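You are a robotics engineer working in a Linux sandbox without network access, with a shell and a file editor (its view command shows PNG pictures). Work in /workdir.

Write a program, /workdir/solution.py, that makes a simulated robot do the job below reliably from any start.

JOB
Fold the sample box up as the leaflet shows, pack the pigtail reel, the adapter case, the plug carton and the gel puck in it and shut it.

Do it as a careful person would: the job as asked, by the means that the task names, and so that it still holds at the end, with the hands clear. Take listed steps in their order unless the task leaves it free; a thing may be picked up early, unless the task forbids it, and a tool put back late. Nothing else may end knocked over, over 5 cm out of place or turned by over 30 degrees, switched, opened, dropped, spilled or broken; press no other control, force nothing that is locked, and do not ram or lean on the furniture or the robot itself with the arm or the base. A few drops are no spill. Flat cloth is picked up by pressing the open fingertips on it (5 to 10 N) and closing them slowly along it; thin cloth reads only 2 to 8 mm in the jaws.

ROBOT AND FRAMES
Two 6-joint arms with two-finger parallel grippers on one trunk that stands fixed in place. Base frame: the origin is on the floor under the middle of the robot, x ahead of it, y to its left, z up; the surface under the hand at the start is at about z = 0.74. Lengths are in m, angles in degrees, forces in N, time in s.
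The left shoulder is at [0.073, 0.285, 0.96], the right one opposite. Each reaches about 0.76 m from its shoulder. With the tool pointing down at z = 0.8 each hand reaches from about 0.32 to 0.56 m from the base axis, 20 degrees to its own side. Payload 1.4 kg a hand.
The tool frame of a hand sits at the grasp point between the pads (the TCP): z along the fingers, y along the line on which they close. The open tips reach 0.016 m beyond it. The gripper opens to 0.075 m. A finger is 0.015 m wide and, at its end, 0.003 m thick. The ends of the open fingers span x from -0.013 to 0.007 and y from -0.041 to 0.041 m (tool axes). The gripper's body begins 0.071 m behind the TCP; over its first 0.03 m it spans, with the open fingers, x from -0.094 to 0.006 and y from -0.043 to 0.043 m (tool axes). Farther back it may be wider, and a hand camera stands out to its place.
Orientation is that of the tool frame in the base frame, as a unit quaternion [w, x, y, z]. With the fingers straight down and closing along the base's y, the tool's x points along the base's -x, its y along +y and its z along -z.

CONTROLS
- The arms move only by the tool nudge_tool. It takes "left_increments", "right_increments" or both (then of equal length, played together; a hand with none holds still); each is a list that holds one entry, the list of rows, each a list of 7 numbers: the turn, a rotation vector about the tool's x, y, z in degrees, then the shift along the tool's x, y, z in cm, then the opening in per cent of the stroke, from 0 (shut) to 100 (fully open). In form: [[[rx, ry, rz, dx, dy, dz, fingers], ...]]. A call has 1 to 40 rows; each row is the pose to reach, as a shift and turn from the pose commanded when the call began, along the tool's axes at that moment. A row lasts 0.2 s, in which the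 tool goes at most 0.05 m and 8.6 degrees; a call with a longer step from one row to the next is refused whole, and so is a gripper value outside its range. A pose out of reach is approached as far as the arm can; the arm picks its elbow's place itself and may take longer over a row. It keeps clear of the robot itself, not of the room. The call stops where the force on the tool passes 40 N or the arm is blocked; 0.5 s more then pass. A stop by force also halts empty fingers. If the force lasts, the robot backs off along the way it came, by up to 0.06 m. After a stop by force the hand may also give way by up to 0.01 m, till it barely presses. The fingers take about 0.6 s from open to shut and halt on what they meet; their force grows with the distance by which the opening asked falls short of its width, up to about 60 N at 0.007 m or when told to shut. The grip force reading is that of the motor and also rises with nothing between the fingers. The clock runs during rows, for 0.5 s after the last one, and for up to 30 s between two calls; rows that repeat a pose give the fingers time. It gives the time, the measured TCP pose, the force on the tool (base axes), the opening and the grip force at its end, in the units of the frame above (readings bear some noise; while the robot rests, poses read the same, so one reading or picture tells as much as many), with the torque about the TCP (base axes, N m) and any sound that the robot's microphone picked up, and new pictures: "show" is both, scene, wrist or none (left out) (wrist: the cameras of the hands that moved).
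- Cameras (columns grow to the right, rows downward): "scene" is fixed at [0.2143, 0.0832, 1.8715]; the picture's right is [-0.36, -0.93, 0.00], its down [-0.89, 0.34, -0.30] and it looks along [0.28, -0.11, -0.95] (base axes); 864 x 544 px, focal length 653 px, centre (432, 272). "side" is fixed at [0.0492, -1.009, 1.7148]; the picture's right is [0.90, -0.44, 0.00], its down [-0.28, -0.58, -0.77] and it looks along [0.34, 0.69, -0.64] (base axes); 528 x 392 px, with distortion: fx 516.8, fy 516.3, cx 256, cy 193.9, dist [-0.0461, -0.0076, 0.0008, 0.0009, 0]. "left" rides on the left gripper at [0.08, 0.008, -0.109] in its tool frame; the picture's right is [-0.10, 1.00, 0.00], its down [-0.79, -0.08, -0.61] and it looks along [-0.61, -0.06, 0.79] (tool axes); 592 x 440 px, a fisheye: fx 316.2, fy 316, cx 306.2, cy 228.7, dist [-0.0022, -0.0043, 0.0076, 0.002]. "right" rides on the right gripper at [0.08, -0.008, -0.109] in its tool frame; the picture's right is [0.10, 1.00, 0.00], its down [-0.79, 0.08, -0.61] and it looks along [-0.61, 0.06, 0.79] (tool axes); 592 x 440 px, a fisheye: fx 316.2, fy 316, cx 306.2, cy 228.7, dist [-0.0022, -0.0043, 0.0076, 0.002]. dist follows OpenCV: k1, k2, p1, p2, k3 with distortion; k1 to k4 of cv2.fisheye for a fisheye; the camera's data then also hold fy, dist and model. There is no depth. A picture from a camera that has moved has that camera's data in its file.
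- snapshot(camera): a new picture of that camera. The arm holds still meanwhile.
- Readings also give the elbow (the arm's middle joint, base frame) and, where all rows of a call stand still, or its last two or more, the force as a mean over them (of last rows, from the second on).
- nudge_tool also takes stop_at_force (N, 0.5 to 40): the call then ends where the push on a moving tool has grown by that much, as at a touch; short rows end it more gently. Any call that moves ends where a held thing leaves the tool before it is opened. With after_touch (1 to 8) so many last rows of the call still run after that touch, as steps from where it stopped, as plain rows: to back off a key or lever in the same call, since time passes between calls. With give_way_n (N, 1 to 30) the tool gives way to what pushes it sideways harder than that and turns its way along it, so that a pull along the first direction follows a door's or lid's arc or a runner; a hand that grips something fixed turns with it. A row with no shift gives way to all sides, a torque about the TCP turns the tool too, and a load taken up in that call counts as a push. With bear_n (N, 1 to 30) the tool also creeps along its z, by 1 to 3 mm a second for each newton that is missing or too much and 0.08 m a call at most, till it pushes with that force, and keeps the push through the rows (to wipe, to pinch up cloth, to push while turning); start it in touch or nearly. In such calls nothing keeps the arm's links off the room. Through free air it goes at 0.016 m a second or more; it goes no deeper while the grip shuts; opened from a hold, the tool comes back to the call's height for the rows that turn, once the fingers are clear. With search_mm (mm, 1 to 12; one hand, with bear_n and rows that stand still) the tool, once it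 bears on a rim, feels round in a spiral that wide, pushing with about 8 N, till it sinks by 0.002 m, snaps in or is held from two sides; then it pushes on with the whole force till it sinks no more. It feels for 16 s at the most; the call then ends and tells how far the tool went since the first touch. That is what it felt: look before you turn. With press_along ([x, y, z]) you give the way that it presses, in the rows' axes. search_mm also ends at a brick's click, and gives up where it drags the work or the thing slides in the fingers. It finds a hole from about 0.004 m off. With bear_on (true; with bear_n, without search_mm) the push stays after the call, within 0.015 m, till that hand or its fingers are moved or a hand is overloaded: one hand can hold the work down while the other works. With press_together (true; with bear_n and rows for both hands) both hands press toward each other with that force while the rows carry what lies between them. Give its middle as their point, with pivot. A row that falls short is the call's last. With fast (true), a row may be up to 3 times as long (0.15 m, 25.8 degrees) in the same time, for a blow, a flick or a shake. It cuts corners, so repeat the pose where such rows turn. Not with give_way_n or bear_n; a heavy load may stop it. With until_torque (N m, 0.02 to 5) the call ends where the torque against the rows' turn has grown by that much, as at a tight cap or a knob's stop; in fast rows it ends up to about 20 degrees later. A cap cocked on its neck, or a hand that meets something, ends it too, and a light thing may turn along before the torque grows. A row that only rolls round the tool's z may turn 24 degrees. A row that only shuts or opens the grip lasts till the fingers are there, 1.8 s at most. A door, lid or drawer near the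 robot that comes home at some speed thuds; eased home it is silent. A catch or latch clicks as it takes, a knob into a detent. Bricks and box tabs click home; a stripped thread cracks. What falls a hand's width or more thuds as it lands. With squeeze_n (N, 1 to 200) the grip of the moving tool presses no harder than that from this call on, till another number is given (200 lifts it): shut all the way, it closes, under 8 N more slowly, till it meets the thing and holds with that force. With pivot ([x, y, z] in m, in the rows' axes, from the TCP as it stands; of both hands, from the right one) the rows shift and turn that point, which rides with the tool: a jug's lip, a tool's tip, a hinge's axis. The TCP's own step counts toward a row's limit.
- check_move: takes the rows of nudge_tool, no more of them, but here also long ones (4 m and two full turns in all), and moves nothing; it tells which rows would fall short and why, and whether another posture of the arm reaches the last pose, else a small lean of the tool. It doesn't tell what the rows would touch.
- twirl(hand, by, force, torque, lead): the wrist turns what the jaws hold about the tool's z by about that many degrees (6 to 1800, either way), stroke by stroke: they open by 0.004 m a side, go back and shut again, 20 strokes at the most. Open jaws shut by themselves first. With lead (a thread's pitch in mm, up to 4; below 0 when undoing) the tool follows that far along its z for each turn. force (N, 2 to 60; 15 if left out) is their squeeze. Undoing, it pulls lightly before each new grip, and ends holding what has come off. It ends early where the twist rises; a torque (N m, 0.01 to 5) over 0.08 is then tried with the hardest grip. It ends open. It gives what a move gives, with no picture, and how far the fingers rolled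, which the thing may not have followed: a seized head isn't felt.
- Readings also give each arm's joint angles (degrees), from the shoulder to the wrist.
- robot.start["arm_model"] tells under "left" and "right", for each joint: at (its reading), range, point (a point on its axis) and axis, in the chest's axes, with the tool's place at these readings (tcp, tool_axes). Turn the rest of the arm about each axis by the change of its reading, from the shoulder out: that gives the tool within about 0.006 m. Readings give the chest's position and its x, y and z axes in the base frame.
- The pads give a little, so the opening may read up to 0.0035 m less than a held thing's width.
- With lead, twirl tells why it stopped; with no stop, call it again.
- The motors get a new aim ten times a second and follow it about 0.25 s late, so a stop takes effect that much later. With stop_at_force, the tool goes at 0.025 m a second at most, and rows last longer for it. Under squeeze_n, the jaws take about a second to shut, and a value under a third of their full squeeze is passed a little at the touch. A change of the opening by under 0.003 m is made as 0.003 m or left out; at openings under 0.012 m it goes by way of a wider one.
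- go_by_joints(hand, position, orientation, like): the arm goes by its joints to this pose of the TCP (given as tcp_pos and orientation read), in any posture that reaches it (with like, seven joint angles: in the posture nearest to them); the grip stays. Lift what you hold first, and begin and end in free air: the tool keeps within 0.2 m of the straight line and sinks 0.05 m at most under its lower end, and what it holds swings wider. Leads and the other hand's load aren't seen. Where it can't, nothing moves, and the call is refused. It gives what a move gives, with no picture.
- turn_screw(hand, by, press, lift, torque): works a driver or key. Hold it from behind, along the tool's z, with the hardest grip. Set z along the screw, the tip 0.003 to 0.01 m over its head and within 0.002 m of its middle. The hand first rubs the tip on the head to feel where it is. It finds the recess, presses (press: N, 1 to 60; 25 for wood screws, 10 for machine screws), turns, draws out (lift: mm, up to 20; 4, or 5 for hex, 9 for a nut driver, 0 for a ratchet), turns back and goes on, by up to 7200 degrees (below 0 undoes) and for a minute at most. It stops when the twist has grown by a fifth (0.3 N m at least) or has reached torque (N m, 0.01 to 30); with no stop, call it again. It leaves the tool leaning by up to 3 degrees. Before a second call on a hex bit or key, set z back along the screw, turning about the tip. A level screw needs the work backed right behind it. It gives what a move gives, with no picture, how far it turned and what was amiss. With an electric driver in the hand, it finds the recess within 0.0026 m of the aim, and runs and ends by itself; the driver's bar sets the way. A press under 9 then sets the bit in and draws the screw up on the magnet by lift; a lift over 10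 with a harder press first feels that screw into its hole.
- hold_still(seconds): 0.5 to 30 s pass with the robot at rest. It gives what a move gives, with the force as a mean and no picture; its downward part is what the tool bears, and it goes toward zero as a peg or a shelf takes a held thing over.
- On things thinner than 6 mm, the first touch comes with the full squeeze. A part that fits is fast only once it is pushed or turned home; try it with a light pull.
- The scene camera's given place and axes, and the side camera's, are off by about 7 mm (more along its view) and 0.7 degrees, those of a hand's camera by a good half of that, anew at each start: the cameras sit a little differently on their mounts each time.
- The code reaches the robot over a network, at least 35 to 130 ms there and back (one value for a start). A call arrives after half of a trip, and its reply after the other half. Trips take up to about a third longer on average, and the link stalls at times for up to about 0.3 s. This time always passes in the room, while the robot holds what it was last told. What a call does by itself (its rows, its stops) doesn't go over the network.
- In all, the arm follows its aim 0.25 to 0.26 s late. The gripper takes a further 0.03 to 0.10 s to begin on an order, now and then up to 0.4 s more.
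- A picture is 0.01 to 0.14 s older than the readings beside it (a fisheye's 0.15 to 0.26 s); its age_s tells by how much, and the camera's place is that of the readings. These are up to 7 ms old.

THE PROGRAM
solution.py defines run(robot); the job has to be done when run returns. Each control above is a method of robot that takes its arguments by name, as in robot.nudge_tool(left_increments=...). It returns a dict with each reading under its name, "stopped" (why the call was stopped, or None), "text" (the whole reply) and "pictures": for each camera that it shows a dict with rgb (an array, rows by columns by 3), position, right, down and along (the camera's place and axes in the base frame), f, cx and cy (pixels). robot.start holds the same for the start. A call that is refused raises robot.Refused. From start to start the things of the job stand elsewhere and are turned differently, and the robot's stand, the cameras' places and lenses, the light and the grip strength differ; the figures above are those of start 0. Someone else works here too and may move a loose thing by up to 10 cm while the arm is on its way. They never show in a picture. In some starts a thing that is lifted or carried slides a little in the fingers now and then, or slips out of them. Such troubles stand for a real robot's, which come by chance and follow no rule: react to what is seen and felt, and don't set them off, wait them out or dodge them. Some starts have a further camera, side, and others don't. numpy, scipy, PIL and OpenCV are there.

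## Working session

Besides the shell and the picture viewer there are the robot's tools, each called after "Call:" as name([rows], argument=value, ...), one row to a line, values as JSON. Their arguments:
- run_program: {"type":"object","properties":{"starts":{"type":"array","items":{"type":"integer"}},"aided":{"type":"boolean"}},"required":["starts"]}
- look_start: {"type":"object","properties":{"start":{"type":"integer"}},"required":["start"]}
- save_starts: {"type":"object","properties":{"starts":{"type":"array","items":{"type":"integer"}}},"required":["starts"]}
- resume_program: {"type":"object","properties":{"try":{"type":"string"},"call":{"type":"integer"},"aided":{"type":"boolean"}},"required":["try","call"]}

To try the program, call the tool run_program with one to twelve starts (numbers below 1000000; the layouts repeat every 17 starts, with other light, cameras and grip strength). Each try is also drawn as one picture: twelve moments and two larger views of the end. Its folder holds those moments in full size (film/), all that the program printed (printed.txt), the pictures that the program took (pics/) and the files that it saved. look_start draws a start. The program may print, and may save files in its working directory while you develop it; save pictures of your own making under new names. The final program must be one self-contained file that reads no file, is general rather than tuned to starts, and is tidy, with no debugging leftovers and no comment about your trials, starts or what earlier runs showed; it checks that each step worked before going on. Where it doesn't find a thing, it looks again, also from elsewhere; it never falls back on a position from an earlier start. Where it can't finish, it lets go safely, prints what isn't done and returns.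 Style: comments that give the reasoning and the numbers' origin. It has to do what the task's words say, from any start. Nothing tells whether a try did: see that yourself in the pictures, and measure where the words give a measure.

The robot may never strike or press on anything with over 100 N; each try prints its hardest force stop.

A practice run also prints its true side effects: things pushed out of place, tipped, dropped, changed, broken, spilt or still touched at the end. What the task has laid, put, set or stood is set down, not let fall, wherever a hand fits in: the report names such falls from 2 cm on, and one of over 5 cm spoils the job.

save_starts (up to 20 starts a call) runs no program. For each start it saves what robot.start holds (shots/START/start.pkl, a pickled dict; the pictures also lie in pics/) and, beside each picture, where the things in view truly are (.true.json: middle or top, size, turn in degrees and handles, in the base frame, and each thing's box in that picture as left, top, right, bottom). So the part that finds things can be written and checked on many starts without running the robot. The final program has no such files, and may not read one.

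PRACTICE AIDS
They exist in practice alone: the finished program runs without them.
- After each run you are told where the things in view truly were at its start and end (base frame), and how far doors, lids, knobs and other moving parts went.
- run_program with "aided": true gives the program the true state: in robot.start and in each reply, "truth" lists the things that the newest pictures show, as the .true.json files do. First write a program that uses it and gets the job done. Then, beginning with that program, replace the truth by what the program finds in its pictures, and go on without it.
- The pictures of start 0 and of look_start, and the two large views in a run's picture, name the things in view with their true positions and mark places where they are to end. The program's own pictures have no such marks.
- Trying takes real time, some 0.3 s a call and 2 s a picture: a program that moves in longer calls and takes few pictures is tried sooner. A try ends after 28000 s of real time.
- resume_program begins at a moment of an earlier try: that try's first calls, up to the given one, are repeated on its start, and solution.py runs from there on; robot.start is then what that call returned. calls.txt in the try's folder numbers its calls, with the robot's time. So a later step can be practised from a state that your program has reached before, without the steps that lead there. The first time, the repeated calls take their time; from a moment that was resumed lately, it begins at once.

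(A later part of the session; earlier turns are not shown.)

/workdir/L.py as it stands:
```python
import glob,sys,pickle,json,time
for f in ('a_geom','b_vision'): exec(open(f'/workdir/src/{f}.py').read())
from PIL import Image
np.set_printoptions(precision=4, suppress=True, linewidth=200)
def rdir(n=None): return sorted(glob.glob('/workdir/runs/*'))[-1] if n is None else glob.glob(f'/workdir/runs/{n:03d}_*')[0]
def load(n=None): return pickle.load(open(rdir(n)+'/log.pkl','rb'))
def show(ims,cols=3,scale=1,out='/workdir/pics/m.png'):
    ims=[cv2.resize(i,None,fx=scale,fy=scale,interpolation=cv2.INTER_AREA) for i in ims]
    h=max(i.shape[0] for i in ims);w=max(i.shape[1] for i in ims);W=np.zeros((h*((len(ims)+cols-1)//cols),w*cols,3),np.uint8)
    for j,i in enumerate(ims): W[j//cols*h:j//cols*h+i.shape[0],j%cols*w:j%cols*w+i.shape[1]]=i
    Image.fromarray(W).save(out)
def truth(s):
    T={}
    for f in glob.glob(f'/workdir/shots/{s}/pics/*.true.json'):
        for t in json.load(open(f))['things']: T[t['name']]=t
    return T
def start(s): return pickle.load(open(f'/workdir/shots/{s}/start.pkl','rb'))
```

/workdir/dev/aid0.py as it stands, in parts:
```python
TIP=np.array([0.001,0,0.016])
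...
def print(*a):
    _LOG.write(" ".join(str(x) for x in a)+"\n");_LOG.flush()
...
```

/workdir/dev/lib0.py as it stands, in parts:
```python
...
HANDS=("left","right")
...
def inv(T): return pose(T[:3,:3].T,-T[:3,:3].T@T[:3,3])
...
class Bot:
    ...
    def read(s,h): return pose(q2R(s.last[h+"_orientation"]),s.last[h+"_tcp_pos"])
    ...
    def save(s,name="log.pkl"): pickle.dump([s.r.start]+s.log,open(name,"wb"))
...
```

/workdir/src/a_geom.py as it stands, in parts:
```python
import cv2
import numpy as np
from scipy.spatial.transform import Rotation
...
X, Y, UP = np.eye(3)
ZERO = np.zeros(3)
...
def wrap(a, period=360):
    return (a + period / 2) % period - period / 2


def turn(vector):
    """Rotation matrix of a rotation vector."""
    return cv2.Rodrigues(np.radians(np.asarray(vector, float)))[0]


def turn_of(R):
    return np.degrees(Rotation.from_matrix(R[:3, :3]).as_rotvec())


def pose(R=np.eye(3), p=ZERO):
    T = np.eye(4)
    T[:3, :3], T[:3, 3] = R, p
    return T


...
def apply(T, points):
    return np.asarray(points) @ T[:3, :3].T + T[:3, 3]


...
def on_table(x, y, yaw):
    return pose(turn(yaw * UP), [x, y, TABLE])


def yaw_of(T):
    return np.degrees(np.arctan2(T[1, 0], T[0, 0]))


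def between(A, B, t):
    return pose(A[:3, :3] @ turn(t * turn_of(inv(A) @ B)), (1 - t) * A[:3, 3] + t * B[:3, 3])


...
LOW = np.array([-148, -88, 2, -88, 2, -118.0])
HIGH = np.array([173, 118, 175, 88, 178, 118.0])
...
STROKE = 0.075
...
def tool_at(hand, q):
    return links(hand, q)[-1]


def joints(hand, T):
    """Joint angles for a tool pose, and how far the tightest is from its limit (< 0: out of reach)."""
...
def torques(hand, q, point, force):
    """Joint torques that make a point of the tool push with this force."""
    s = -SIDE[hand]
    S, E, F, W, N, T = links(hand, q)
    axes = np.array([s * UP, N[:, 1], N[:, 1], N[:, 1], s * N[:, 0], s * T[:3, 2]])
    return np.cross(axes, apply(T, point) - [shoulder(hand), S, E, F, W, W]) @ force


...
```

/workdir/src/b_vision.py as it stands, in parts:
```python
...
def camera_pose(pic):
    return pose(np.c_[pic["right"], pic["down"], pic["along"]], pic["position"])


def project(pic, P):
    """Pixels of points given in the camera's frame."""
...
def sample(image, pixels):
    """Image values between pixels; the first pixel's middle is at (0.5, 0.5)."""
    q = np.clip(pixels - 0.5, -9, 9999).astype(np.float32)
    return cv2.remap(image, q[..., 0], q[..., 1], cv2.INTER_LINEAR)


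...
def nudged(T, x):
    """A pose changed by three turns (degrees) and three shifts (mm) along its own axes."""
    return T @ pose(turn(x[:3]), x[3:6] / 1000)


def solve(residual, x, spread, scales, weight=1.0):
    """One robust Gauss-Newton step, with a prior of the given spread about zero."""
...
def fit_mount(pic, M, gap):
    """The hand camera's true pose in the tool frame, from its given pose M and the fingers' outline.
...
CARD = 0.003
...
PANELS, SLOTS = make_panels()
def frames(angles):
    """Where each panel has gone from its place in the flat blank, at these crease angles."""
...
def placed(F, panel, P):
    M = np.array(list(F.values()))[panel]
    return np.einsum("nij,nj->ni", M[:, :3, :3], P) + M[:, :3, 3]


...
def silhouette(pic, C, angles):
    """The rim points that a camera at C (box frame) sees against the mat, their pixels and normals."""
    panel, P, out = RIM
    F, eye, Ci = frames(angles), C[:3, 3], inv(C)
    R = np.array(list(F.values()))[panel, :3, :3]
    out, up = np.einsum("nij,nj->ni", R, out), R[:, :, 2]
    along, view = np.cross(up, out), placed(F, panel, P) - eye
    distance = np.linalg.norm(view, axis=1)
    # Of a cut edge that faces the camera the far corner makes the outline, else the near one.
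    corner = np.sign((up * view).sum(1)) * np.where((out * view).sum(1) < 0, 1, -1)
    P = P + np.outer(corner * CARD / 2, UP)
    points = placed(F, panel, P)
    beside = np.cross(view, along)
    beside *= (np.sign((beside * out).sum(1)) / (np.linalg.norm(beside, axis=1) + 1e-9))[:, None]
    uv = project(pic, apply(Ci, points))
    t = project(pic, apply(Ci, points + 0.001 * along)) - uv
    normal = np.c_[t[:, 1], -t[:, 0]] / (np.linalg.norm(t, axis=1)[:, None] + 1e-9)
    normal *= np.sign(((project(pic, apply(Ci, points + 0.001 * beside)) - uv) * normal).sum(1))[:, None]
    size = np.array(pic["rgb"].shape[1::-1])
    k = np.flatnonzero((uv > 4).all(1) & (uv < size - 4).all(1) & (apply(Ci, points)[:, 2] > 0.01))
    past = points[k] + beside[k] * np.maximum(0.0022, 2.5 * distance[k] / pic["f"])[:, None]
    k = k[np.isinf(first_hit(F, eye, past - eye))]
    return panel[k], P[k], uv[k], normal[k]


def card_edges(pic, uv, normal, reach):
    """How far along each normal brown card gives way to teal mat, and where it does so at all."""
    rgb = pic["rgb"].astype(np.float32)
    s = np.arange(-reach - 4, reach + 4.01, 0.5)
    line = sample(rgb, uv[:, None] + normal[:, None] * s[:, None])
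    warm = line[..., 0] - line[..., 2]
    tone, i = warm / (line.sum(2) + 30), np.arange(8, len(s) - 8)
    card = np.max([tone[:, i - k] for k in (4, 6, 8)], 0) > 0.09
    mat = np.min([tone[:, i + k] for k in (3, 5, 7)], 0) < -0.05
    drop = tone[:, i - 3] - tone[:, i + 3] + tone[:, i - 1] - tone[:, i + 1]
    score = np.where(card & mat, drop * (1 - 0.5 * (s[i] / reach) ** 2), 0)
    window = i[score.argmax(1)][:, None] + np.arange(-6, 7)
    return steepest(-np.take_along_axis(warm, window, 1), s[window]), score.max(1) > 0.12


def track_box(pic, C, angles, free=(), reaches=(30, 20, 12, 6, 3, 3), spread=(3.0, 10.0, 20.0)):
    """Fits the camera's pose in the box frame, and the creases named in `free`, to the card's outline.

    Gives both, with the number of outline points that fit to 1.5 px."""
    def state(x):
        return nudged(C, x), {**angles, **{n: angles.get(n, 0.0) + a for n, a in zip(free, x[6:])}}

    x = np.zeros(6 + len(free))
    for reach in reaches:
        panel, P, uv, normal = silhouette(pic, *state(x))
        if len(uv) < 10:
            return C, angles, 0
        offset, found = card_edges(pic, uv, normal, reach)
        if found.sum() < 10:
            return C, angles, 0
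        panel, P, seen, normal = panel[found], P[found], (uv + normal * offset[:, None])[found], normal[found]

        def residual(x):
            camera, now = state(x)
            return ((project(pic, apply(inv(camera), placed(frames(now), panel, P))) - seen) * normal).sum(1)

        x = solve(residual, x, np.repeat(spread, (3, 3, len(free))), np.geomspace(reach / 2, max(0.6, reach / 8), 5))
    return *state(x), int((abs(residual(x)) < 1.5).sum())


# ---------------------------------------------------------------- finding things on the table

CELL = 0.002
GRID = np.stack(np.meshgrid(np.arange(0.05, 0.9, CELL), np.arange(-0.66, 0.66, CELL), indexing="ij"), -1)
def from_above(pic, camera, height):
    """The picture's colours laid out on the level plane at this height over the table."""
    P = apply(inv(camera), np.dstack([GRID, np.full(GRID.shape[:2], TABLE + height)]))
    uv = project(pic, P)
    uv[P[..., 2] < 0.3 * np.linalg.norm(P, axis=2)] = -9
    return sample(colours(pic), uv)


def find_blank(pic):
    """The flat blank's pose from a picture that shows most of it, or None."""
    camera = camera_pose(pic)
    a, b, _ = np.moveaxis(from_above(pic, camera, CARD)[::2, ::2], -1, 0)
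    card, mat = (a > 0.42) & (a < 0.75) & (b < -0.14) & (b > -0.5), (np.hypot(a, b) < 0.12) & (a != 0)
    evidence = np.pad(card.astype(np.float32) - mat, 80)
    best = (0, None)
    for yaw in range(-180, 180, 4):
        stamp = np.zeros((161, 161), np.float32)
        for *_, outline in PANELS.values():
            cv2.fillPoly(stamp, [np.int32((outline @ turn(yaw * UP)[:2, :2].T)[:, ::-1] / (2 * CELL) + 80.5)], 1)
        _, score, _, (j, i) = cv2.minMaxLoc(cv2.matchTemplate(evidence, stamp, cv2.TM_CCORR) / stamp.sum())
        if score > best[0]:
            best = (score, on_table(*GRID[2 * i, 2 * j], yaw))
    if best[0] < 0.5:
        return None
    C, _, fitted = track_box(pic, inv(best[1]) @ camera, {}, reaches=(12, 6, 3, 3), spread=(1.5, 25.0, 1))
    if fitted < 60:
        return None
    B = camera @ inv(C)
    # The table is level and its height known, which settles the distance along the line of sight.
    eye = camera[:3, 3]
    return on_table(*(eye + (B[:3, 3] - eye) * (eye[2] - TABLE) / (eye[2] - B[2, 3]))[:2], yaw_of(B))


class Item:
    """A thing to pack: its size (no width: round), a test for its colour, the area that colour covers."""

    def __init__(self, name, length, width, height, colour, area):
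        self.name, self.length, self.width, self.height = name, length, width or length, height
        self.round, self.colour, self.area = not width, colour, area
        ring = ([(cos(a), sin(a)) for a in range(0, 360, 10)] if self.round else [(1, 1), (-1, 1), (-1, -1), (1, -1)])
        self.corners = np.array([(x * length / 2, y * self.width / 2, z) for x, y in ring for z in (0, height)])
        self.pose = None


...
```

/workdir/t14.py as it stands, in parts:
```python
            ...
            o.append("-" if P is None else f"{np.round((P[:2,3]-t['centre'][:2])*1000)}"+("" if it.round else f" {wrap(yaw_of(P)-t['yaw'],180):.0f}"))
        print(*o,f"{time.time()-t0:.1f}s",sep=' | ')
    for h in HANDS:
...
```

View /workdir/start0/pics/000_scene.png

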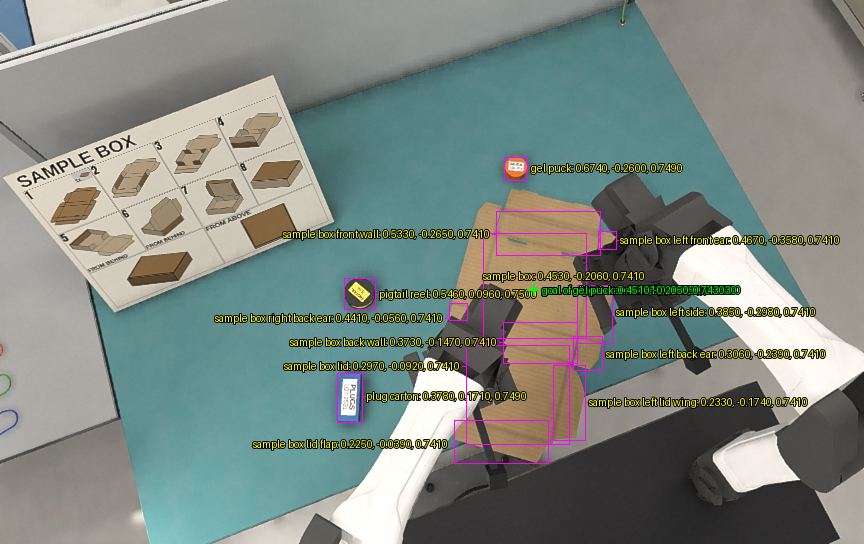

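```bash
cd /workdir; ls pics; python3 - <<'E'
exec(open('L.py').read())
st=start(0);im=st['pictures']['scene']['rgb']
src=np.float32([[4,178],[275,75],[334,222],[116,311]]);dst=np.float32([[0,0],[1200,0],[1200,800],[0,800]])
Image.fromarray(cv2.warpPerspective(im,cv2.getPerspectiveTransform(src,dst),(1200,800),flags=cv2.INTER_CUBIC)).save('pics/m.png')
print(json.dumps(truth(8),indent=0)[:3000])
E
```

```text
leaf.png
m.png
m0.png
m1.png
m2.png
{
"sample box": {
"name": "sample box",
"centre": [
0.405,
-0.031,
0.741
],
"size": [
0.183,
0.153,
0.003
],
"yaw": -89.0,
"tilt": 0,
"foot_top_z": [
0.74,
0.743
],
"box": [
112,
110,
267,
227
]
},
"pigtail reel": {
"name": "pigtail reel",
"centre": [
0.48,
0.312,
0.75
],
"size": [
0.054,
0.054,
0.02
],
"yaw": 4.0,
"tilt": 0,
"foot_top_z": [
0.74,
0.76
],
"box": [
419,
174,
457,
213
]
},
"sample box inside": {
"name": "sample box inside",
"top": [
0.406,
-0.031,
0.743
],
"size": [
0.156,
0.116
],
"yaw": -89.0
},
"adapter case": {
"name": "adapter case",
"centre": [
0.579,
-0.227,
0.75
],
"size": [
0.068,
0.046,
0.02
],
"yaw": -121.0,
"tilt": 0,
"foot_top_z": [
0.74,
0.76
],
"box": [
115,
261,
150,
290
]
},
"plug carton": {
"name": "plug carton",
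"centre": [
0.269,
0.209,
0.749
],
"size": [
0.08,
0.036,
0.019
],
"yaw": -17.0,
"tilt": 0,
"foot_top_z": [
0.74,
0.759
],
"box": [
332,
8,
391,
84
]
},
"gel puck": {
"name": "gel puck",
"centre": [
0.45,
-0.275,
0.749
],
"size": [
0.042,
0.04,
0.018
],
"yaw": 174.0,
"tilt": 0,
"foot_top_z": [
0.74,
0.758
],
"box": [
69,
213,
92,
238
]
},
"sample box left front ear": {
"name": "sample box left front ear",
"centre": [
0.302,
0.082,
0.741
],
"handles": [
[
0.279,
0.073,
0.741
]
],
"moves": "turns",
"axis": [
-0.01,
1.0,
0.0
],
"pivot": [
0.33,
0.083,
0.741
],
"now": -0.0,
"shut_open": [
90.0,
0.0
],
"box": [
226,
60,
274,
113
]
},
"sample box left side": {
"name": "sample box left side",
"centre": [
0.403,
0.083,
0.741
],
"moves": "turns",
"axis": [
1.0,
0.01,
0.0
],
"pivot": [
0.404,
0.061,
0.741
],
"now": 0.0,
"shut_open": [
90.0,
0.0
],
"box": [
235,
104,
297,
209
]
},
"sample box front wall": {
"name": "sample box front wall",
"centre": [
0.305,
-0.032,
0.741
],
"moves": "turns",
"axis": [
-0.01,
1.0,
0.0
],
"pivot": [
0.328,
-0.032,
0.741
],
"now": -0.0,
"shut_open": [
90.0,
0.0
],
"box": [
100,
73,
241,
145
]
},
"sample box wall top": {
"name": "sample box wall top",
"centre": [
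0.279,
-0.032,
0.741
],
"moves": "turns",
"axis": [
-0.01,
1.0,
0.0
],
"pivot": [
0.283,
-0.032,
0.741
],
"now": -0.0,
"shut_open": [
90.0,
0.0
],
"box": [
104,
71,
227,
114
]
},
"sample box inner wall": {
"name": "sample box inner wall",
"centre": [
0.254,
-0.032,
0.741
],
"handles": [
[
0.24,
-0.032,
0.741
]
],
"moves": "turns",
"axis": [
-0.01,
1.0,
0.0
],
"pivot": [
0.276,
-0.032,
0.741
],
"now": 0.0,
"shut_open": [
90.0,
0.0
],
"box": [
89,
35,
229,
112
]
},
"sample box left back ear": {
"name": "sample box left back ear",
"centre": [
0.502,
0.084,
0.741
],
"handles": [
[
0.521,
0.075,
0.741
]
],
"moves": "turns",
"axis": [
0.01,
-1.0,
0.0
],
"pivot": [
0.476,
0.085,
0.741
],
"now": 0.0,
"shut_open": [
90.0,
0.0
],
"box": [
267,
205,
299,
237
]
},
"sample box back wall": {
"name": "sample box back wall",
"centre": [
0.504,
-0.03,
0.741
],
"moves": "turns",
"axis": [
0.01,
-1.0,
0.0
],
"pivot": [
0.481,
-0.03,
0.741
],
"now": -0.0,
"shut_open": [
90.0,
0.0
],
"box": [
157,
212,
272,
250
]
},
"sample box right front ear": {
```

View /workdir/pics/leaf.png

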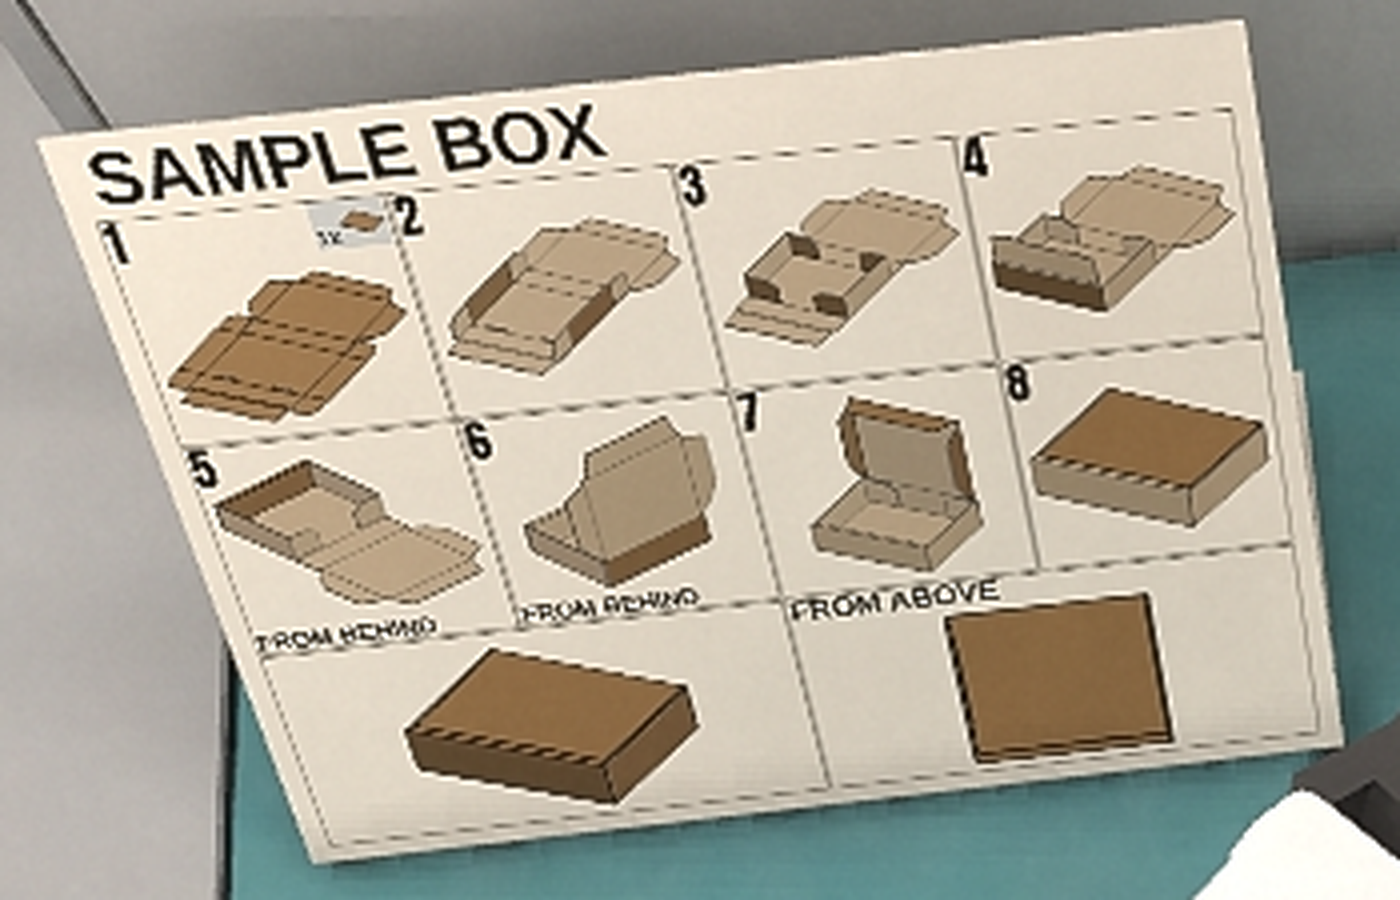

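```bash
cd /workdir; cat > t16.py <<'E'
exec(open('L.py').read())
def rd(r,h): return pose(Rotation.from_quat(np.roll(r[h+'_orientation'],-1)).as_matrix(),r[h+'_tcp_pos'])
st=start(8);Mn={};Mt={}
for h in HANDS:
    p=st['pictures'][h];Mn[h]=inv(rd(st,h))@camera_pose(p);Mt[h]=fit_mount(p,Mn[h],st[h+'_finger_gap'])[0]
for n in range(8,18):
    try: L=load(n)
    except Exception as e: continue
    last={}
    for r in L:
        last={**last,**r}
        if 'C' in r:
            h=list(r['pictures'])[0];pic=r['pictures'][h]
            t=[t for t in last['truth'] if t['name']=='sample box']
            if not t: continue
            t=t[0];B=on_table(*t['centre'][:2],t['yaw']-.3)
            Tt=B@r['C']@inv(Mt[h]);Tr=camera_pose(pic)@inv(Mn[h])
            qr=joints(h,Tr)[0]
            print(n,h[0],np.round(qr).astype(int),'d',np.round(joints(h,Tt)[0]-qr,1),'tip',np.round((apply(Tt,TIP)-apply(Tr,TIP))*1000),'F',np.round(last[h+'_contact_force']))
E
python3 t16.py | awk 'NR%2==1' | head -70
```

```text
12 l [ 27  18 143  10  83  56] d [ 0.5 -0.7  0.4 -0.4  0.6 -2.1] tip [-0.  1.  1.] F [ 1. -0.  1.]
15 l [ 34  25 128  21  86  62] d [ 0.2 -0.4  0.2 -0.3  0.7 -2.1] tip [1. 2. 1.] F [ 0. -1.  0.]
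15 l [ 33  27 129  19  86  63] d [ 0.6 -0.7  0.4 -0.4  0.4 -2. ] tip [-2. -0.  2.] F [-1.  0. 13.]
15 l [ 34  29 125  23  87  64] d [ 0.2 -0.5  0.5 -0.2  0.8 -2.1] tip [-1.  3.  0.] F [-2.  6.  7.]
15 l [ 34  28 125  20  85  65] d [ 0.1 -0.4  0.6 -0.2  1.  -2.2] tip [-1.  5. -1.] F [-4.  6. -1.]
15 l [ 34  26 124  23  85  64] d [ 0.2 -0.4  0.4  0.1  1.  -2.2] tip [-2.  4. -1.] F [-4.  6. -0.]
15 l [ 33  25 122  26  84  64] d [ 0.5 -0.4  0.4  0.1  1.  -2.1] tip [-3.  3. -0.] F [-4.  5.  0.]
15 l [ 33  25 119  30  84  63] d [ 0.5 -0.5  0.6 -0.2  0.9 -2.1] tip [-3.  3. -1.] F [-4.  5.  3.]
15 l [ 30  22 128  24  84  60] d [ 0.6 -0.6  0.4 -0.3  0.7 -1.9] tip [-2.  1.  1.] F [ 1. -0. -0.]
16 l [29 51 83 46 88 32] d [ 0.3 -0.2  0.2 -0.6  0.6 -2.2] tip [ 1.  1. -0.] F [ 0. -0.  0.]
16 l [29 53 81 47 88 32] d [ 0.  -0.7  0.4 -0.6 -0.1 -2.1] tip [2. 0. 3.] F [-2.  1. 21.]
16 l [34 60 66 63 98 37] d [-0.1 -0.5  0.2 -0.3  0.1 -2.1] tip [2. 2. 3.] F [-1.  3. 22.]
16 l [ 38  75  39  86 110  44] d [ 0.   1.4 -2.9  1.7  1.3 -2.6] tip [4. 3. 2.] F [-2.  6. 20.]
16 l [ 42  85  19  88 116  54] d [-0.   2.4 -5.3  2.6  0.8 -1.9] tip [4. 2. 3.] F [ 2. -1. 21.]
16 l [ 41  78  30  87 119  53] d [ 0.4  1.  -2.3  0.6  0.7 -1.8] tip [ 3. -2.  1.] F [ 3. -4. 15.]
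17 r [ 52  63  55  54 100  47] d [-1.9  1.9 -2.5  3.8 -0.6  1.4] tip [  5. -16.  -5.] F [-0.  0.  1.]
17 r [52 63 58 51 99 47] d [-1.8  1.8 -3.8  4.5  0.2  2.2] tip [  9. -12.   1.] F [ 2.  3. 23.]
17 r [46 47 90 20 85 45] d [-1.9  1.1 -2.6  3.1 -0.4  2.1] tip [11. -8.  1.] F [ 1.  8. 21.]
```

```bash
cd /workdir; python3 - <<'E'
exec(open('L.py').read())
L=load(17)
print(L[5]['text']);print({k:(v if k!='pictures' else list(v)) for k,v in L[5].items() if k not in('truth','text','cmd')})
for r in L:
    if 'C' in r: print(r['text'][:600]);print([k for k in r]);p=list(r['pictures'].values())[0];print({k:v for k,v in p.items() if k!='rgb'});break
for n in range(2,18):
    try: L=load(n)
    except Exception: continue
    for r in L:
        if r.get('stopped'): print(n,r['stopped'],'|',r['text'][:300].replace('\n',' / '))
E
cat runs/017_start8/log.txt | cut -c1-260; cat dev/fin0.py | head -30
```

```text
taken
{'stopped': None, 'taken': '', 'pictures': ['right'], 'C': array([[-0.9947, -0.0988,  0.0294, -0.1   ],
       [-0.0492,  0.706 ,  0.7065, -0.1245],
       [-0.0905,  0.7012, -0.7072,  0.1365],
       [ 0.    ,  0.    ,  0.    ,  1.    ]]), 'ang': {'ls': 0.0, 'lfe': -0.0, 'fw': -0.0, 'lbe': 0.0, 'wt': -0.0, 'iw': 0.0, 'bw': -0.0, 'rs': 0.0, 'lw': 0.0, 'rfe': -0.0}}
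taken
['stopped', 'text', 'taken', 'truth', 'pictures', 'C', 'ang']
{'position': array([0.2716, 0.0778, 0.8801]), 'right': array([-0.1161,  0.9913, -0.063 ]), 'down': array([0.6676, 0.1249, 0.7339]), 'along': array([ 0.7353,  0.0433, -0.6763]), 'f': 316.2, 'cx': 306.2, 'cy': 228.7, 'fy': 316.0, 'dist': array([-0.0022, -0.0043,  0.0076,  0.002 ]), 'model': 'fisheye', 'age_s': 0.172}
11 stopped in row 1 (left hand): the arm was blocked (hand on something outside); the commanded pose is now the measured one | time: 14.9 / left_tcp_pos: [0.4007, 0.0814, 0.7612] / left_orientation: [-0.003, -0.012, 0.996, -0.085] / left_contact_force: [-0.1, 2.9, -0.6] / left_wrist_torque: [-0.01, -0.02, 0.08] / left_finger_gap: 0.0456 / left_finger_force: 1.4 / left_joint angles: [26.2, 47.4, 0.0, 90.0, 38.5, 81.2, 27.9] / left_elbow: [0
17 stopped in row 4 (right hand): the arm was blocked (hand on something outside); the commanded pose is now the measured one | time: 23.5 / left_tcp_pos: [0.3573, 0.2715, 0.9195] / left_orientation: [0.129, -0.003, 0.992, 0.001] / left_contact_force: [-0.3, 0.1, 0.4] / left_wrist_torque: [0.0, 0.0, -0.02] / left_finger_gap: 0.075 / left_finger_force: 0.1 / left_joint angles: [5.5, 3.4, 0.0, 114.3, 47.7, 91.6, 5.6] / left_elbow: [0.0951, 0.
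=== mark park call 1
[5] above g=60.1/0.0 right 165/268 0.07 tip=[[-69.3, -29.1, 27.9], [-129.2, -26.6, 23.1]] z=[ 0.08  0.13 -0.99] F=[-0.1  0.5  0.8] box [0.405, -0.031, 0.741] -89.0 t0
[8] near g=60.1/0.1 right 158/254 0.08 tip=[[-83.3, -28.2, 9.3], [-143.4, -28.2, 6.5]] z=[ 0.05  0.17 -0.98] F=[-0.  -0.3  0.9] box [0.405, -0.031, 0.741] -89.0 t0
[11] press g=59.8/0.1 right 148/247 0.08 tip=[[-83.3, -28.3, 3.9], [-143.1, -28.4, 1.3]] z=[ 0.04  0.17 -0.98] F=[ 2.1  1.6 25.3] box [0.405, -0.031, 0.741] -89.0 t0
[14] squeeze g=52.1/16.7 right 158/251 0.09 tip=[[-83.9, -28.4, 3.9], [-136.0, -28.7, 1.7]] z=[ 0.04  0.18 -0.98] F=[-3.6  2.7 22.7] box [0.404, -0.029, 0.741] -90.0 t0
[17] th 12 g=51.7/14.1 right 143/231 0.10 tip=[[-83.7, -28.4, 4.1], [-134.9, -28.6, 11.4]] z=[-0.14  0.18 -0.97] F=[-7.   3.1 22.7] box [0.404, -0.029, 0.741] -90.0 t0 ls=12.8
[20] th 24 g=50.8/8.8 right 137/218 0.10 tip=[[-84.2, -28.3, 4.3], [-132.3, -28.6, 20.6]] z=[-0.32  0.18 -0.93] F=[-7.6  2.1 21.2] box [0.404, -0.03, 0.741] -90.0 t0 ls=24.9
STOP 21 stopped in row 4 (right hand): the arm was blocked (hand on something outside); the commanded pose is now the measured one
FING=dict(x0=6.,z0=15.3,t=2.75,x1=-5.,fl=.85,b=.177,a=0.)
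def finger_rim(gap,F=FING):
    """points on both fingers' outlines as their own camera sees them, and the direction of the outline there"""
    P=[];D=[]
    for s in (-1,1):
        g=gap*500
        v=np.array([[F["x0"]-F["a"]*20,g+F["t"]+F["b"]*20,F["z0"]-20],[F["x0"],g+F["t"],F["z0"]],[F["x0"],g,F["z0"]],[F["x1"],g,F["z0"]],[F["x1"]-20*F["fl"],g,F["z0"]-20]])*[1,s,1]/1000
        for a,b,ts in zip(v,v[1:],(np.linspace(.05,.85,9),(.4,.45,.5,.55,.6),(.3,.5,.7),np.linspace(.15,.9,7))):
            for t in ts: P.append(a+(b-a)*t);D.append((b-a)*s/np.linalg.norm(b-a))
    return np.array(P),np.array(D)
def finger_edges(pic,M,gap):
    """M: camera in tool frame. Pixels of the outline found in the picture, with outward normals"""
    P,D=finger_rim(gap);Mi=inv(M);uv=project(pic,xf(Mi,P));t=project(pic,xf(Mi,P+.001*D))-uv
    nn=np.c_[-t[:,1],t[:,0]]/np.linalg.norm(t,axis=1)[:,None]
    grey=cv2.GaussianBlur(pic["rgb"].astype(np.float32).sum(2),(0,0),.7)
    def at(q,im=grey): q=(q-.5).astype(np.float32);return cv2.remap(im,q[...,0],q[...,1],cv2.INTER_LINEAR)
    sh=np.stack(np.meshgrid(np.arange(-24,25),np.arange(-24,25)),-1).reshape(-1,1,2);lg=np.log(grey+30)
    sc=np.clip(at(uv+sh+2*nn,lg)-at(uv+sh-2*nn,lg),-.5,.5);n=len(P)//2
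    uv=np.r_[uv[:n]+sh[sc[:,:n].sum(1).argmax()],uv[n:]+sh[sc[:,n:].sum(1).argmax()]]
    s=np.arange(-3.5,3.51,.5);w=at(uv[:,None]+nn[:,None]*s[:,None]);g=np.maximum(np.diff(w,axis=1),0)**2
    off=(g*(s[1:]-.25)).sum(1)/(g.sum(1)+1e-9)
    return uv+nn*off[:,None],nn,w[:,-1]>1.3*w[:,0]
def fit_mount(pic,M,gap,obs,F=FING):
    tg,nn,ok=obs;P=finger_rim(gap,F)[0];x=np.zeros(6);W=1/np.array([.3,.3,.3,3,3,3])
    res=lambda x:((project(pic,xf(inv(nudge(M,x)),P))-tg)*nn).sum(1)
    for sc in (20,3,1,.5,.4):
        r=res(x);J=np.array([(res(x+e*.01)-r)/.01 for e in np.eye(6)]).T;w=ok/(1+(r/sc)**2)/.25
        x=x-np.linalg.solve(J.T@(J*w[:,None])+np.diag(W**2),J.T@(w*r)+W**2*x)
    return x,res(x)
```

```bash
cd /workdir; python3 - <<'E'
s=open('src/b_vision.py').read()
a=s.index('def track_box(');b=s.index('# ---------------------------------------------------------------- finding things')
s=s[:a]+'''class Estimate:
    """A Kalman filter over all that the pictures tell, in degrees and mm.

    A joint stands some degrees off its reading: by a fixed offset, and by a play that changes
    as it moves. The scene camera's mount, the box's pose and its creases make up the rest."""

    FIXED = {"left": np.arange(0, 6), "right": np.arange(6, 12)}
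    PLAY = {"left": np.arange(12, 18), "right": np.arange(18, 24)}
    SCENE, BOX = np.arange(24, 30), np.arange(30, 36)
    CREASE = {name: 35 + k for k, name in enumerate(PANELS) if k}
    PLAY_SPREAD = 0.4

    def __init__(self):
        self.x, self.origin = np.zeros(50), np.eye(4)
        self.P = np.diag(np.r_[[1.5, 1.5, 2, 2.5, 2, 2] * 2, [self.PLAY_SPREAD] * 12,
                               0.5, 0.5, 0.5, 5, 5, 10, [1] * 6, [0.1] * 14] ** 2)

    def offsets(self, hand, x=None):
        x = self.x if x is None else x
        return x[self.FIXED[hand]] + x[self.PLAY[hand]]

    def box(self, x=None):
        return nudged(self.origin, (self.x if x is None else x)[self.BOX])

    def angles(self, x=None):
        return {name: (self.x if x is None else x)[k] for name, k in self.CREASE.items()}

    def camera(self, pic, x=None):
        if "hand" in pic:
            return tool_at(pic["hand"], pic["joints"] + self.offsets(pic["hand"], x)) @ pic["mount"]
        return nudged(camera_pose(pic), (self.x if x is None else x)[self.SCENE])

    def reset(self, k, value, spread):
        self.x[k], self.P[k], self.P[:, k] = value, 0, 0
        self.P[k, k] = np.square(spread)

    def expect(self, crease, angle, spread):
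        self.reset(self.CREASE[crease], angle, spread)

    def put_box(self, T, mm, degrees, lying=True):
        self.origin = on_table(*T[:2, 3], yaw_of(T)) if lying else T
        self.reset(self.BOX, 0, [0.25, 0.25, degrees, mm, mm, 0.4] if lying else [degrees] * 3 + [mm] * 3)

    def box_touched(self, mm=2.0, degrees=1.0):
        self.P[self.BOX, self.BOX] += np.square([0, 0, degrees, mm, mm, 0])

    def arm_moved(self, hand, travel):
        """The play is taken to be a new one after the joints have turned by some 20 degrees."""
        k, keep = self.PLAY[hand], np.exp(-0.2 - travel / 20)
        self.x[k] *= keep
        self.P[k] *= keep
        self.P[:, k] *= keep
        self.P[k, k] += (1 - keep**2) * self.PLAY_SPREAD**2

    def spread(self, crease):
        return np.sqrt(self.P[self.CREASE[crease], self.CREASE[crease]])

    def update(self, pic):
        """Fits the card's outline in a picture; gives the number of points that fit on each panel."""
        def view(x):
            return inv(self.box(x)) @ self.camera(pic, x)

        def pixels(x):
            return project(pic, apply(inv(view(x)), placed(frames(self.angles(x)), panel, P)))

        used = np.r_[np.r_[self.FIXED[pic["hand"]], self.PLAY[pic["hand"]]] if "hand" in pic else self.SCENE, 30:50]
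        x, prior, fitted = self.x, np.linalg.inv(self.P), dict.fromkeys(PANELS, 0)
        for widest in (48, 32, 20, 12, 6, 3, 3):
            panel, P, uv, normal, distance = silhouette(pic, view(x), self.angles(x))
            if len(uv) < 10:
                return fitted
            J = np.zeros((len(uv), len(x)))
            for k in used:
                J[:, k] = ((pixels(x + 0.01 * (np.arange(len(x)) == k)) - uv) * normal).sum(1) / 0.01
            reach = np.clip(3 * np.sqrt((J @ self.P * J).sum(1)), 3, widest)
            offset, found = card_edges(pic, uv, normal, reach)
            # Half a pixel and 0.3 mm of model error; neighbours share theirs, so six points count as one.
            noise, step = np.hypot(0.5, 0.0003 * pic["f"] / distance), np.zeros(len(x))
            for t in np.linspace(1, 0, 5):
                scale = np.maximum(noise, reach / 8 * 4**t)
                weight = found / (1 + ((offset - J @ step) / scale) ** 2) / scale**2 / 6
                information = J.T @ (J * weight[:, None]) + prior
                step = np.linalg.solve(information, J.T @ (weight * offset) + prior @ (self.x - x))
            x = x + step
        good = found & (abs(offset - J @ step) < 2 * noise)
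        if good.sum() < max(15, 0.5 * found.sum()):
            return fitted
        self.x, self.P = x, np.linalg.inv(information)
        return dict(zip(PANELS, np.bincount(panel[good], minlength=len(PANELS))))


'''+s[b:]
s=s.replace("    return panel[k], P[k], uv[k], normal[k]\n","    return panel[k], P[k], uv[k], normal[k], distance[k]\n")
s=s.replace('their pixels and normals."""\n    panel, P, out','with pixels, normals and distances."""\n    panel, P, out')
s=s.replace("""    s = np.arange(-reach - 4, reach + 4.01, 0.5)
    line = sample(rgb""","""    s = np.arange(-reach.max() - 4, reach.max() + 4.01, 0.5)
    line = sample(rgb""")
s=s.replace("    score = np.where(card & mat, drop * (1 - 0.5 * (s[i] / reach) ** 2), 0)\n","    far = abs(s[i]) / reach[:, None]\n    score = np.where(card & mat & (far <= 1), drop * (1 - 0.5 * far**2), 0)\n")
a=s.index('def find_blank(');b=s.index('class Item')
s=s[:a]+'''def find_blank(pic, camera):
    """The flat blank's rough pose from a picture that shows most of it, or None."""
    a, b, _ = np.moveaxis(from_above(pic, camera, CARD)[::2, ::2], -1, 0)
    card, mat = (a > 0.42) & (a < 0.75) & (b < -0.14) & (b > -0.5), (np.hypot(a, b) < 0.12) & (a != 0)
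    evidence = np.pad(card.astype(np.float32) - mat, 80)
    best = (0.5, None)
    for yaw in range(-180, 180, 4):
        stamp = np.zeros((161, 161), np.float32)
        for *_, outline in PANELS.values():
            cv2.fillPoly(stamp, [np.int32((outline @ turn(yaw * UP)[:2, :2].T)[:, ::-1] / (2 * CELL) + 80.5)], 1)
        _, score, _, (j, i) = cv2.minMaxLoc(cv2.matchTemplate(evidence, stamp, cv2.TM_CCORR) / stamp.sum())
        if score > best[0]:
            best = (score, on_table(*GRID[2 * i, 2 * j], yaw))
    return best[1]


'''+s[b:]
open('src/b_vision.py','w').write(s)
s=open('src/a_geom.py').read()
s=s.replace("import cv2\n","from collections import namedtuple\n\nimport cv2\n",1)
open('src/a_geom.py','w').write(s)
E
cat > src/c_robot.py <<'E'


# ---------------------------------------------------------------- moving the soft arms

class Trouble(Exception):
    """A step has not worked."""


# A leg of a move: where the tool is truly to go, the jaws' gap, the force that the point `at` is to
# push with there, the length of a row, and the number of rows to stay on for.
Leg = namedtuple("Leg", "pose gap push step wait at", defaults=(None, ZERO, 0.02, 0, TIP))

STIFFNESS = np.array([80, 80, 80, 10, 10, 10.0])  # N m per radian, from how far the joints yield to a push
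STICTION = np.array([0.4, 1.15, 1.15, 0.9, 0.8, 0.6])  # degrees by which a joint trails its command
SLACK = 0.125  # an arm 0.15 m from its command counts as blocked


def read_pose(reply, hand):
    return pose(Rotation.from_quat(np.roll(reply[hand + "_orientation"], -1)).as_matrix(), reply[hand + "_tcp_pos"])


def steps_between(A, B, length, degrees):
    D = inv(A) @ B
    return int(np.ceil(max(np.linalg.norm(D[:3, 3]) / length, np.linalg.norm(turn_of(D)) / degrees, 1e-3)))


class Arm:
    """Turns true poses and forces into rows that allow for the joints' offsets, friction and give."""

    def __init__(self, hand, start, estimate):
        self.hand, self.estimate = hand, estimate
        self.command = self.reading = read_pose(start, hand)
        self.gap = self.gap_read = start[hand + "_finger_gap"]
        self.push, self.lead = ZERO, np.zeros(6)
        self.aim = self.read_joints()
        pic = start["pictures"][hand]
        self.given_mount = inv(self.reading) @ camera_pose(pic)
        self.mount, self.mount_fit = fit_mount(pic, self.given_mount, self.gap)

    def read_joints(self):
        return joints(self.hand, self.reading)[0]

    def true_joints(self):
        return self.read_joints() + self.estimate.offsets(self.hand)

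    def pose(self):
        return tool_at(self.hand, self.true_joints())

    def aimed_pose(self):
        return tool_at(self.hand, self.aim + self.estimate.offsets(self.hand))

    def row(self, q, gap, push, at):
        """The pose to command so that the joints truly come to q."""
        before, self.aim = self.aim, q - self.estimate.offsets(self.hand)
        self.lead = np.clip(self.lead + 4 * (self.aim - before), -STICTION, STICTION)
        give, plain = np.degrees(torques(self.hand, q, at, push) / STIFFNESS), tool_at(self.hand, self.aim)
        for share in np.arange(1, 0, -0.05):
            T = tool_at(self.hand, np.clip(self.aim + self.lead + share * give, LOW + 1, HIGH - 1))
            if np.linalg.norm(T[:3, 3] - plain[:3, 3]) < SLACK:
                break
        self.gap, self.push = self.gap if gap is None else gap, push
        return T, self.gap

    def rows(self, legs):
        """Straight lines to legs that name a pose; a sweep of the joints to those that name six angles."""
        rows, last = [], self.command
        for leg in legs:
            q0, A, push = self.aim + self.estimate.offsets(self.hand), self.aimed_pose(), self.push
            if leg.pose.ndim == 1:
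                n = max(steps_between(A, tool_at(self.hand, leg.pose), leg.step, 7), int(abs(leg.pose - q0).max() / 7))
                path = [q0 + (leg.pose - q0) * (i + 1) / n for i in range(n)]
            else:
                n = max(steps_between(A, leg.pose, leg.step, 6), int(np.linalg.norm(leg.push - push) / 4))
                path, margins = zip(*(joints(self.hand, between(A, leg.pose, (i + 1) / n)) for i in range(n)))
                if min(margins) < -4:
                    raise Trouble(f"a pose is out of the {self.hand} hand's reach")
            for i, q in enumerate(path):
                T, gap = self.row(q, leg.gap, push + (leg.push - push) * (i + 1) / n, leg.at)
                parts = steps_between(last, T, 0.049, 8.5)  # the longest row allowed
                rows += [(between(last, T, (j + 1) / parts), gap) for j in range(parts)]
                last = T
            rows += rows[-1:] * leg.wait
        return rows


class Rig:
    """The robot with what is known of it and of the box."""

    def __init__(self, robot):
        self.robot, self.estimate = robot, Estimate()
        self.arms = {hand: Arm(hand, robot.start, self.estimate) for hand in HANDS}
        self.reply = robot.start

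    def call(self, control, **arguments):
        reply = getattr(self.robot, control)(**arguments)
        if "time" in reply:
            self.reply = reply
            for hand, arm in self.arms.items():
                before = arm.read_joints()
                arm.reading, arm.gap_read = read_pose(reply, hand), reply[hand + "_finger_gap"]
                travel = np.linalg.norm(arm.read_joints() - before)
                if travel > 0.3:
                    self.estimate.arm_moved(hand, travel)
        return reply

    def move(self, legs, **options):
        """Plays each hand's legs together; raises Trouble where the robot stops them."""
        try:
            rows = {hand: self.arms[hand].rows(legs[hand]) for hand in legs}
            count = max(map(len, rows.values()))
            for hand in rows:
                rows[hand] += rows[hand][-1:] * (count - len(rows[hand]))
            for k in range(0, count, 40):
                arguments = {}
                for hand in rows:
                    arm, part = self.arms[hand], rows[hand][k:k + 40]
                    steps = [(inv(arm.command) @ T, min(100, 100 * gap / STROKE)) for T, gap in part]
                    arguments[hand + "_increments"] = [
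                        [np.r_[turn_of(D), 100 * D[:3, 3], opening].tolist() for D, opening in steps]]
                    arm.command = part[-1][0]
                reply = self.call("nudge_tool", show="none", **arguments, **options)
                if reply["stopped"]:
                    for hand in rows:
                        self.arms[hand].command = self.arms[hand].reading
                    raise Trouble(reply["stopped"])
        except Trouble:
            for arm in map(self.arms.get, legs):
                arm.aim, arm.push, arm.lead = arm.read_joints(), ZERO, np.zeros(6)
            raise

    def go(self, hand, *legs, **options):
        self.move({hand: legs}, **options)

    def picture(self, camera, settle=True):
        """A fisheye's picture is up to 0.26 s old, so the arm first comes to rest."""
        if settle and camera in HANDS:
            self.call("hold_still", seconds=0.5)
        pic = dict(self.call("snapshot", camera=camera)["pictures"][camera])
        if camera in HANDS:
            arm = self.arms[camera]
            pic.update(hand=camera, mount=arm.mount, joints=joints(camera, camera_pose(pic) @ inv(arm.given_mount))[0])
        return pic

    def look(self, camera):
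        return self.estimate.update(self.picture(camera))

    def place_of(self, panel="base", angles=()):
        """The motion that takes a panel from the flat blank to the table, with these creases changed."""
        return self.estimate.box() @ frames({**self.estimate.angles(), **dict(angles)})[panel]
E
cat > dev/h.py <<'E'


# ---- development harness
import os, pickle, traceback
np.set_printoptions(precision=3, suppress=True, linewidth=220)
_LOG = open("log.txt", "a")
def log(*a): _LOG.write(" ".join(str(x) for x in a) + "\n"); _LOG.flush()
NAMES = {"left front ear": ("ear", -1, -1), "left back ear": ("ear", -1, 1), "right front ear": ("ear", 1, -1), "right back ear": ("ear", 1, 1), "left side": ("side", -1), "right side": ("side", 1), "front wall": "front", "wall top": "top", "inner wall": "inner", "back wall": "back", "lid": "lid", "lid flap": "flap", "left lid wing": ("wing", -1), "right lid wing": ("wing", 1)}
def short(n): return n if isinstance(n, str) else n[0][0].upper() + "".join("+" if s > 0 else "-" for s in n[1:])
class DevRig(Rig):
    n = 0; true = None; tbox = None; shots = None
    def call(self, control, **a):
        r = super().call(control, **a); self.n += 1
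        if self.true is None: self.true = {}
        for t in r.get("truth", []):
            if "now" in t: self.true[NAMES[t["name"][11:]]] = t["now"]
            elif t["name"] == "sample box": self.tbox = t
            elif "centre" in t: self.true[t["name"]] = t
        extra = [l for l in r["text"].split("\n") if l and not l.startswith(("left_", "right_", "time", "chest", "left joints", "right joints", "taken"))]
        if extra or r.get("stopped"): log(f"[{self.n}] !!", r.get("stopped"), [e[:200] for e in extra])
        return r
    def state(self):
        A = self.estimate.angles(); B = self.estimate.box(); t = self.tbox; s = ""
        if t: s = f"box {t['centre'][0]:.3f} {t['centre'][1]:.3f} {(t['centre'][2]-.741)*1000:.0f} y{t['yaw']:.0f} t{t['tilt']} e{np.round((apply(B,[0,0,.001])-t['centre'])*1000).astype(int)}{wrap(yaw_of(B)-t['yaw']):.0f} "
        else: s = f"box {B[:3,3]} {yaw_of(B):.0f} "
        return s + " ".join(f"{short(n)}={self.true.get(n, np.nan):.0f}/{A[n]:.0f}" for n in A if abs(self.true.get(n, 0)) > 1.5 or abs(A[n]) > 1.5)
    def hand_state(self, h):
        a = self.arms[h]; B = inv(self.estimate.box()); T = B @ a.pose()
        return f"{h[0]} tip{np.round(apply(T,TIP)*1000).astype(int)} miss{np.round((apply(T,TIP)-apply(B@a.aimed_pose(),TIP))*1000).astype(int)}{np.round(turn_of(T@inv(B@a.aimed_pose()))).astype(int)} g{a.gap_read*1000:.1f} F{np.round(B[:3,:3]@self.reply[h+'_contact_force']).astype(int)}"
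    def picture(self, camera, settle=True):
        p = super().picture(camera, settle)
        pickle.dump((p, self.estimate.__dict__, self.true, self.tbox), open(f"p{self.n:03d}.pkl", "wb"))
        return p
    def look(self, camera):
        f = super().look(camera)
        log(f"[{self.n}] look {camera} n{sum(f.values())}", self.hand_state(camera) if camera in HANDS else "", self.state())
        return f
    def note(self, msg, *hands):
        if self.tbox: self.picture("scene")
        log(f"[{self.n}] {msg}:", *[self.hand_state(h) for h in hands], self.state())
    def mark(self, name):
        self.call("hold_still", seconds=.5)
        st = {k: v for k, v in self.__dict__.items() if k not in ("robot", "arms", "estimate", "items")}
        pickle.dump((st, self.estimate.__dict__, {h: {k: v for k, v in a.__dict__.items() if k != "estimate"} for h, a in self.arms.items()}), open(f"ck_{name}.pkl", "wb"))
        log(f"=== mark {name} call {self.n} t={self.reply['time']:.0f}")
def stages(robot, fs):
    if robot.start["time"] > 1:
        d, name = open("/workdir/resume.txt").read().split()
        st, e, arms = pickle.load(open(f"/workdir/runs/{d}/ck_{name}.pkl", "rb"))
        rig = DevRig.__new__(DevRig); rig.__dict__.update(st); rig.robot = robot; rig.estimate = Estimate(); rig.estimate.__dict__.update(e); rig.arms = {}
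        for h in HANDS:
            a = rig.arms[h] = Arm.__new__(Arm); a.__dict__.update(arms[h]); a.estimate = rig.estimate
        fs = fs[[n for n, _ in fs].index(name) + 1:]
    else: rig = DevRig(robot)
    try:
        for n, f in fs: f(rig); rig.mark(n)
    except Exception:
        log(traceback.format_exc()[-900:])
E
cat > mk <<'E'
#!/bin/bash
cd /workdir; cat src/[a-e]_*.py dev/h.py dev/$1.py > solution.py; python3 -m py_compile solution.py
E
cat > L.py <<'E'
import glob,sys,pickle,json,time
for f in sorted(glob.glob('/workdir/src/[a-e]_*.py')): exec(open(f).read())
from PIL import Image
np.set_printoptions(precision=3, suppress=True, linewidth=200)
def rdir(n=None): return sorted(glob.glob('/workdir/runs/*'))[-1] if n is None else glob.glob(f'/workdir/runs/{n:03d}_*')[0]
def load(n=None): return pickle.load(open(rdir(n)+'/log.pkl','rb'))
def shot(k,n=None):
    p,e,true,tbox=pickle.load(open(rdir(n)+f'/p{k:03d}.pkl','rb'));E=Estimate();E.__dict__.update(e);return p,E,true,tbox
def show(ims,cols=3,scale=1,out='/workdir/pics/m.png'):
    ims=[cv2.resize(i,None,fx=scale,fy=scale,interpolation=cv2.INTER_AREA) for i in ims]
    h=max(i.shape[0] for i in ims);w=max(i.shape[1] for i in ims);W=np.zeros((h*((len(ims)+cols-1)//cols),w*cols,3),np.uint8)
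    for j,i in enumerate(ims): W[j//cols*h:j//cols*h+i.shape[0],j%cols*w:j%cols*w+i.shape[1]]=i
    Image.fromarray(W).save(out)
def truth(s):
    T={}
    for f in glob.glob(f'/workdir/shots/{s}/pics/*.true.json'):
        for t in json.load(open(f))['things']: T[t['name']]=t
    return T
def start(s): return pickle.load(open(f'/workdir/shots/{s}/start.pkl','rb'))
def overlay(p,E,scale=1):
    im=cv2.resize(p['rgb'],None,fx=scale,fy=scale,interpolation=cv2.INTER_CUBIC);panel,P,uv,n,d=silhouette(p,inv(E.box())@E.camera(p),E.angles())[:5]
    for u in uv: cv2.circle(im,(int(u[0]*scale),int(u[1]*scale)),0 if scale==1 else 1,(255,0,0),-1)
    return im
E
cat > t17.py <<'E'
exec(open('L.py').read())
class R: pass
for s in (0,3,8,11):
    r=R();r.start=start(s);rig=Rig(r);E=rig.estimate;p=r.start['pictures']['scene'];t=truth(s)['sample box']
    E.put_box(find_blank(p,E.camera(p)),10,3)
    for c in ('scene','left','right','scene'):
        p=r.start['pictures'][c]
        if c in HANDS: a=rig.arms[c];p.update(hand=c,mount=a.mount,joints=a.read_joints())
        t0=time.time();f=E.update(p);B=E.box()
        print(s,c,sum(f.values()),np.round((B[:2,3]-t['centre'][:2])*1000),round(wrap(yaw_of(B)-t['yaw']),1),E.offsets(c).round(1) if c in HANDS else '',f'{time.time()-t0:.1f}s')
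E
python3 t17.py
```

```text
0 scene 143 [ 6. -5.] -0.6  0.1s
0 left 197 [ 6. -1.] -0.7 [ 0.5  0.4 -0.7 -1.   1.8  0.6] 0.1s
0 right 205 [ 4. -2.] -0.6 [-0.7  0.6 -0.4 -0.1  0.4  2.1] 0.1s
0 scene 144 [ 4. -2.] -0.6  0.1s
3 scene 291 [-7.  8.] 0.0  0.1s
3 left 164 [-8.  6.] 0.0 [-1.4  0.4  0.1  1.  -0.6  1.9] 0.1s
3 right 269 [-1.  5.] 0.5 [ 0.5 -1.1  1.1 -1.9 -1.1  2.3] 0.1s
3 scene 291 [-1.  5.] 0.5  0.1s
8 scene 256 [0. 9.] 0.0  0.1s
8 left 260 [1. 4.] 0.0 [ 0.  -0.5  0.4 -0.6  0.5 -1.9] 0.1s
8 right 175 [-4.  2.] -0.3 [-0.1  1.4 -0.4  1.3 -2.2  3.1] 0.1s
8 scene 256 [-4.  2.] -0.3  0.1s
11 scene 268 [4. 1.] -0.3  0.1s
11 left 231 [-7.  3.] -0.2 [-1.3  1.1 -0.5  3.6  0.3 -0.8] 0.1s
11 right 270 [-4.  4.] -0.1 [ 0.3 -0.7  0.9  0.1 -1.1 -0.7] 0.1s
11 scene 269 [-4.  4.] -0.1  0.1s
```

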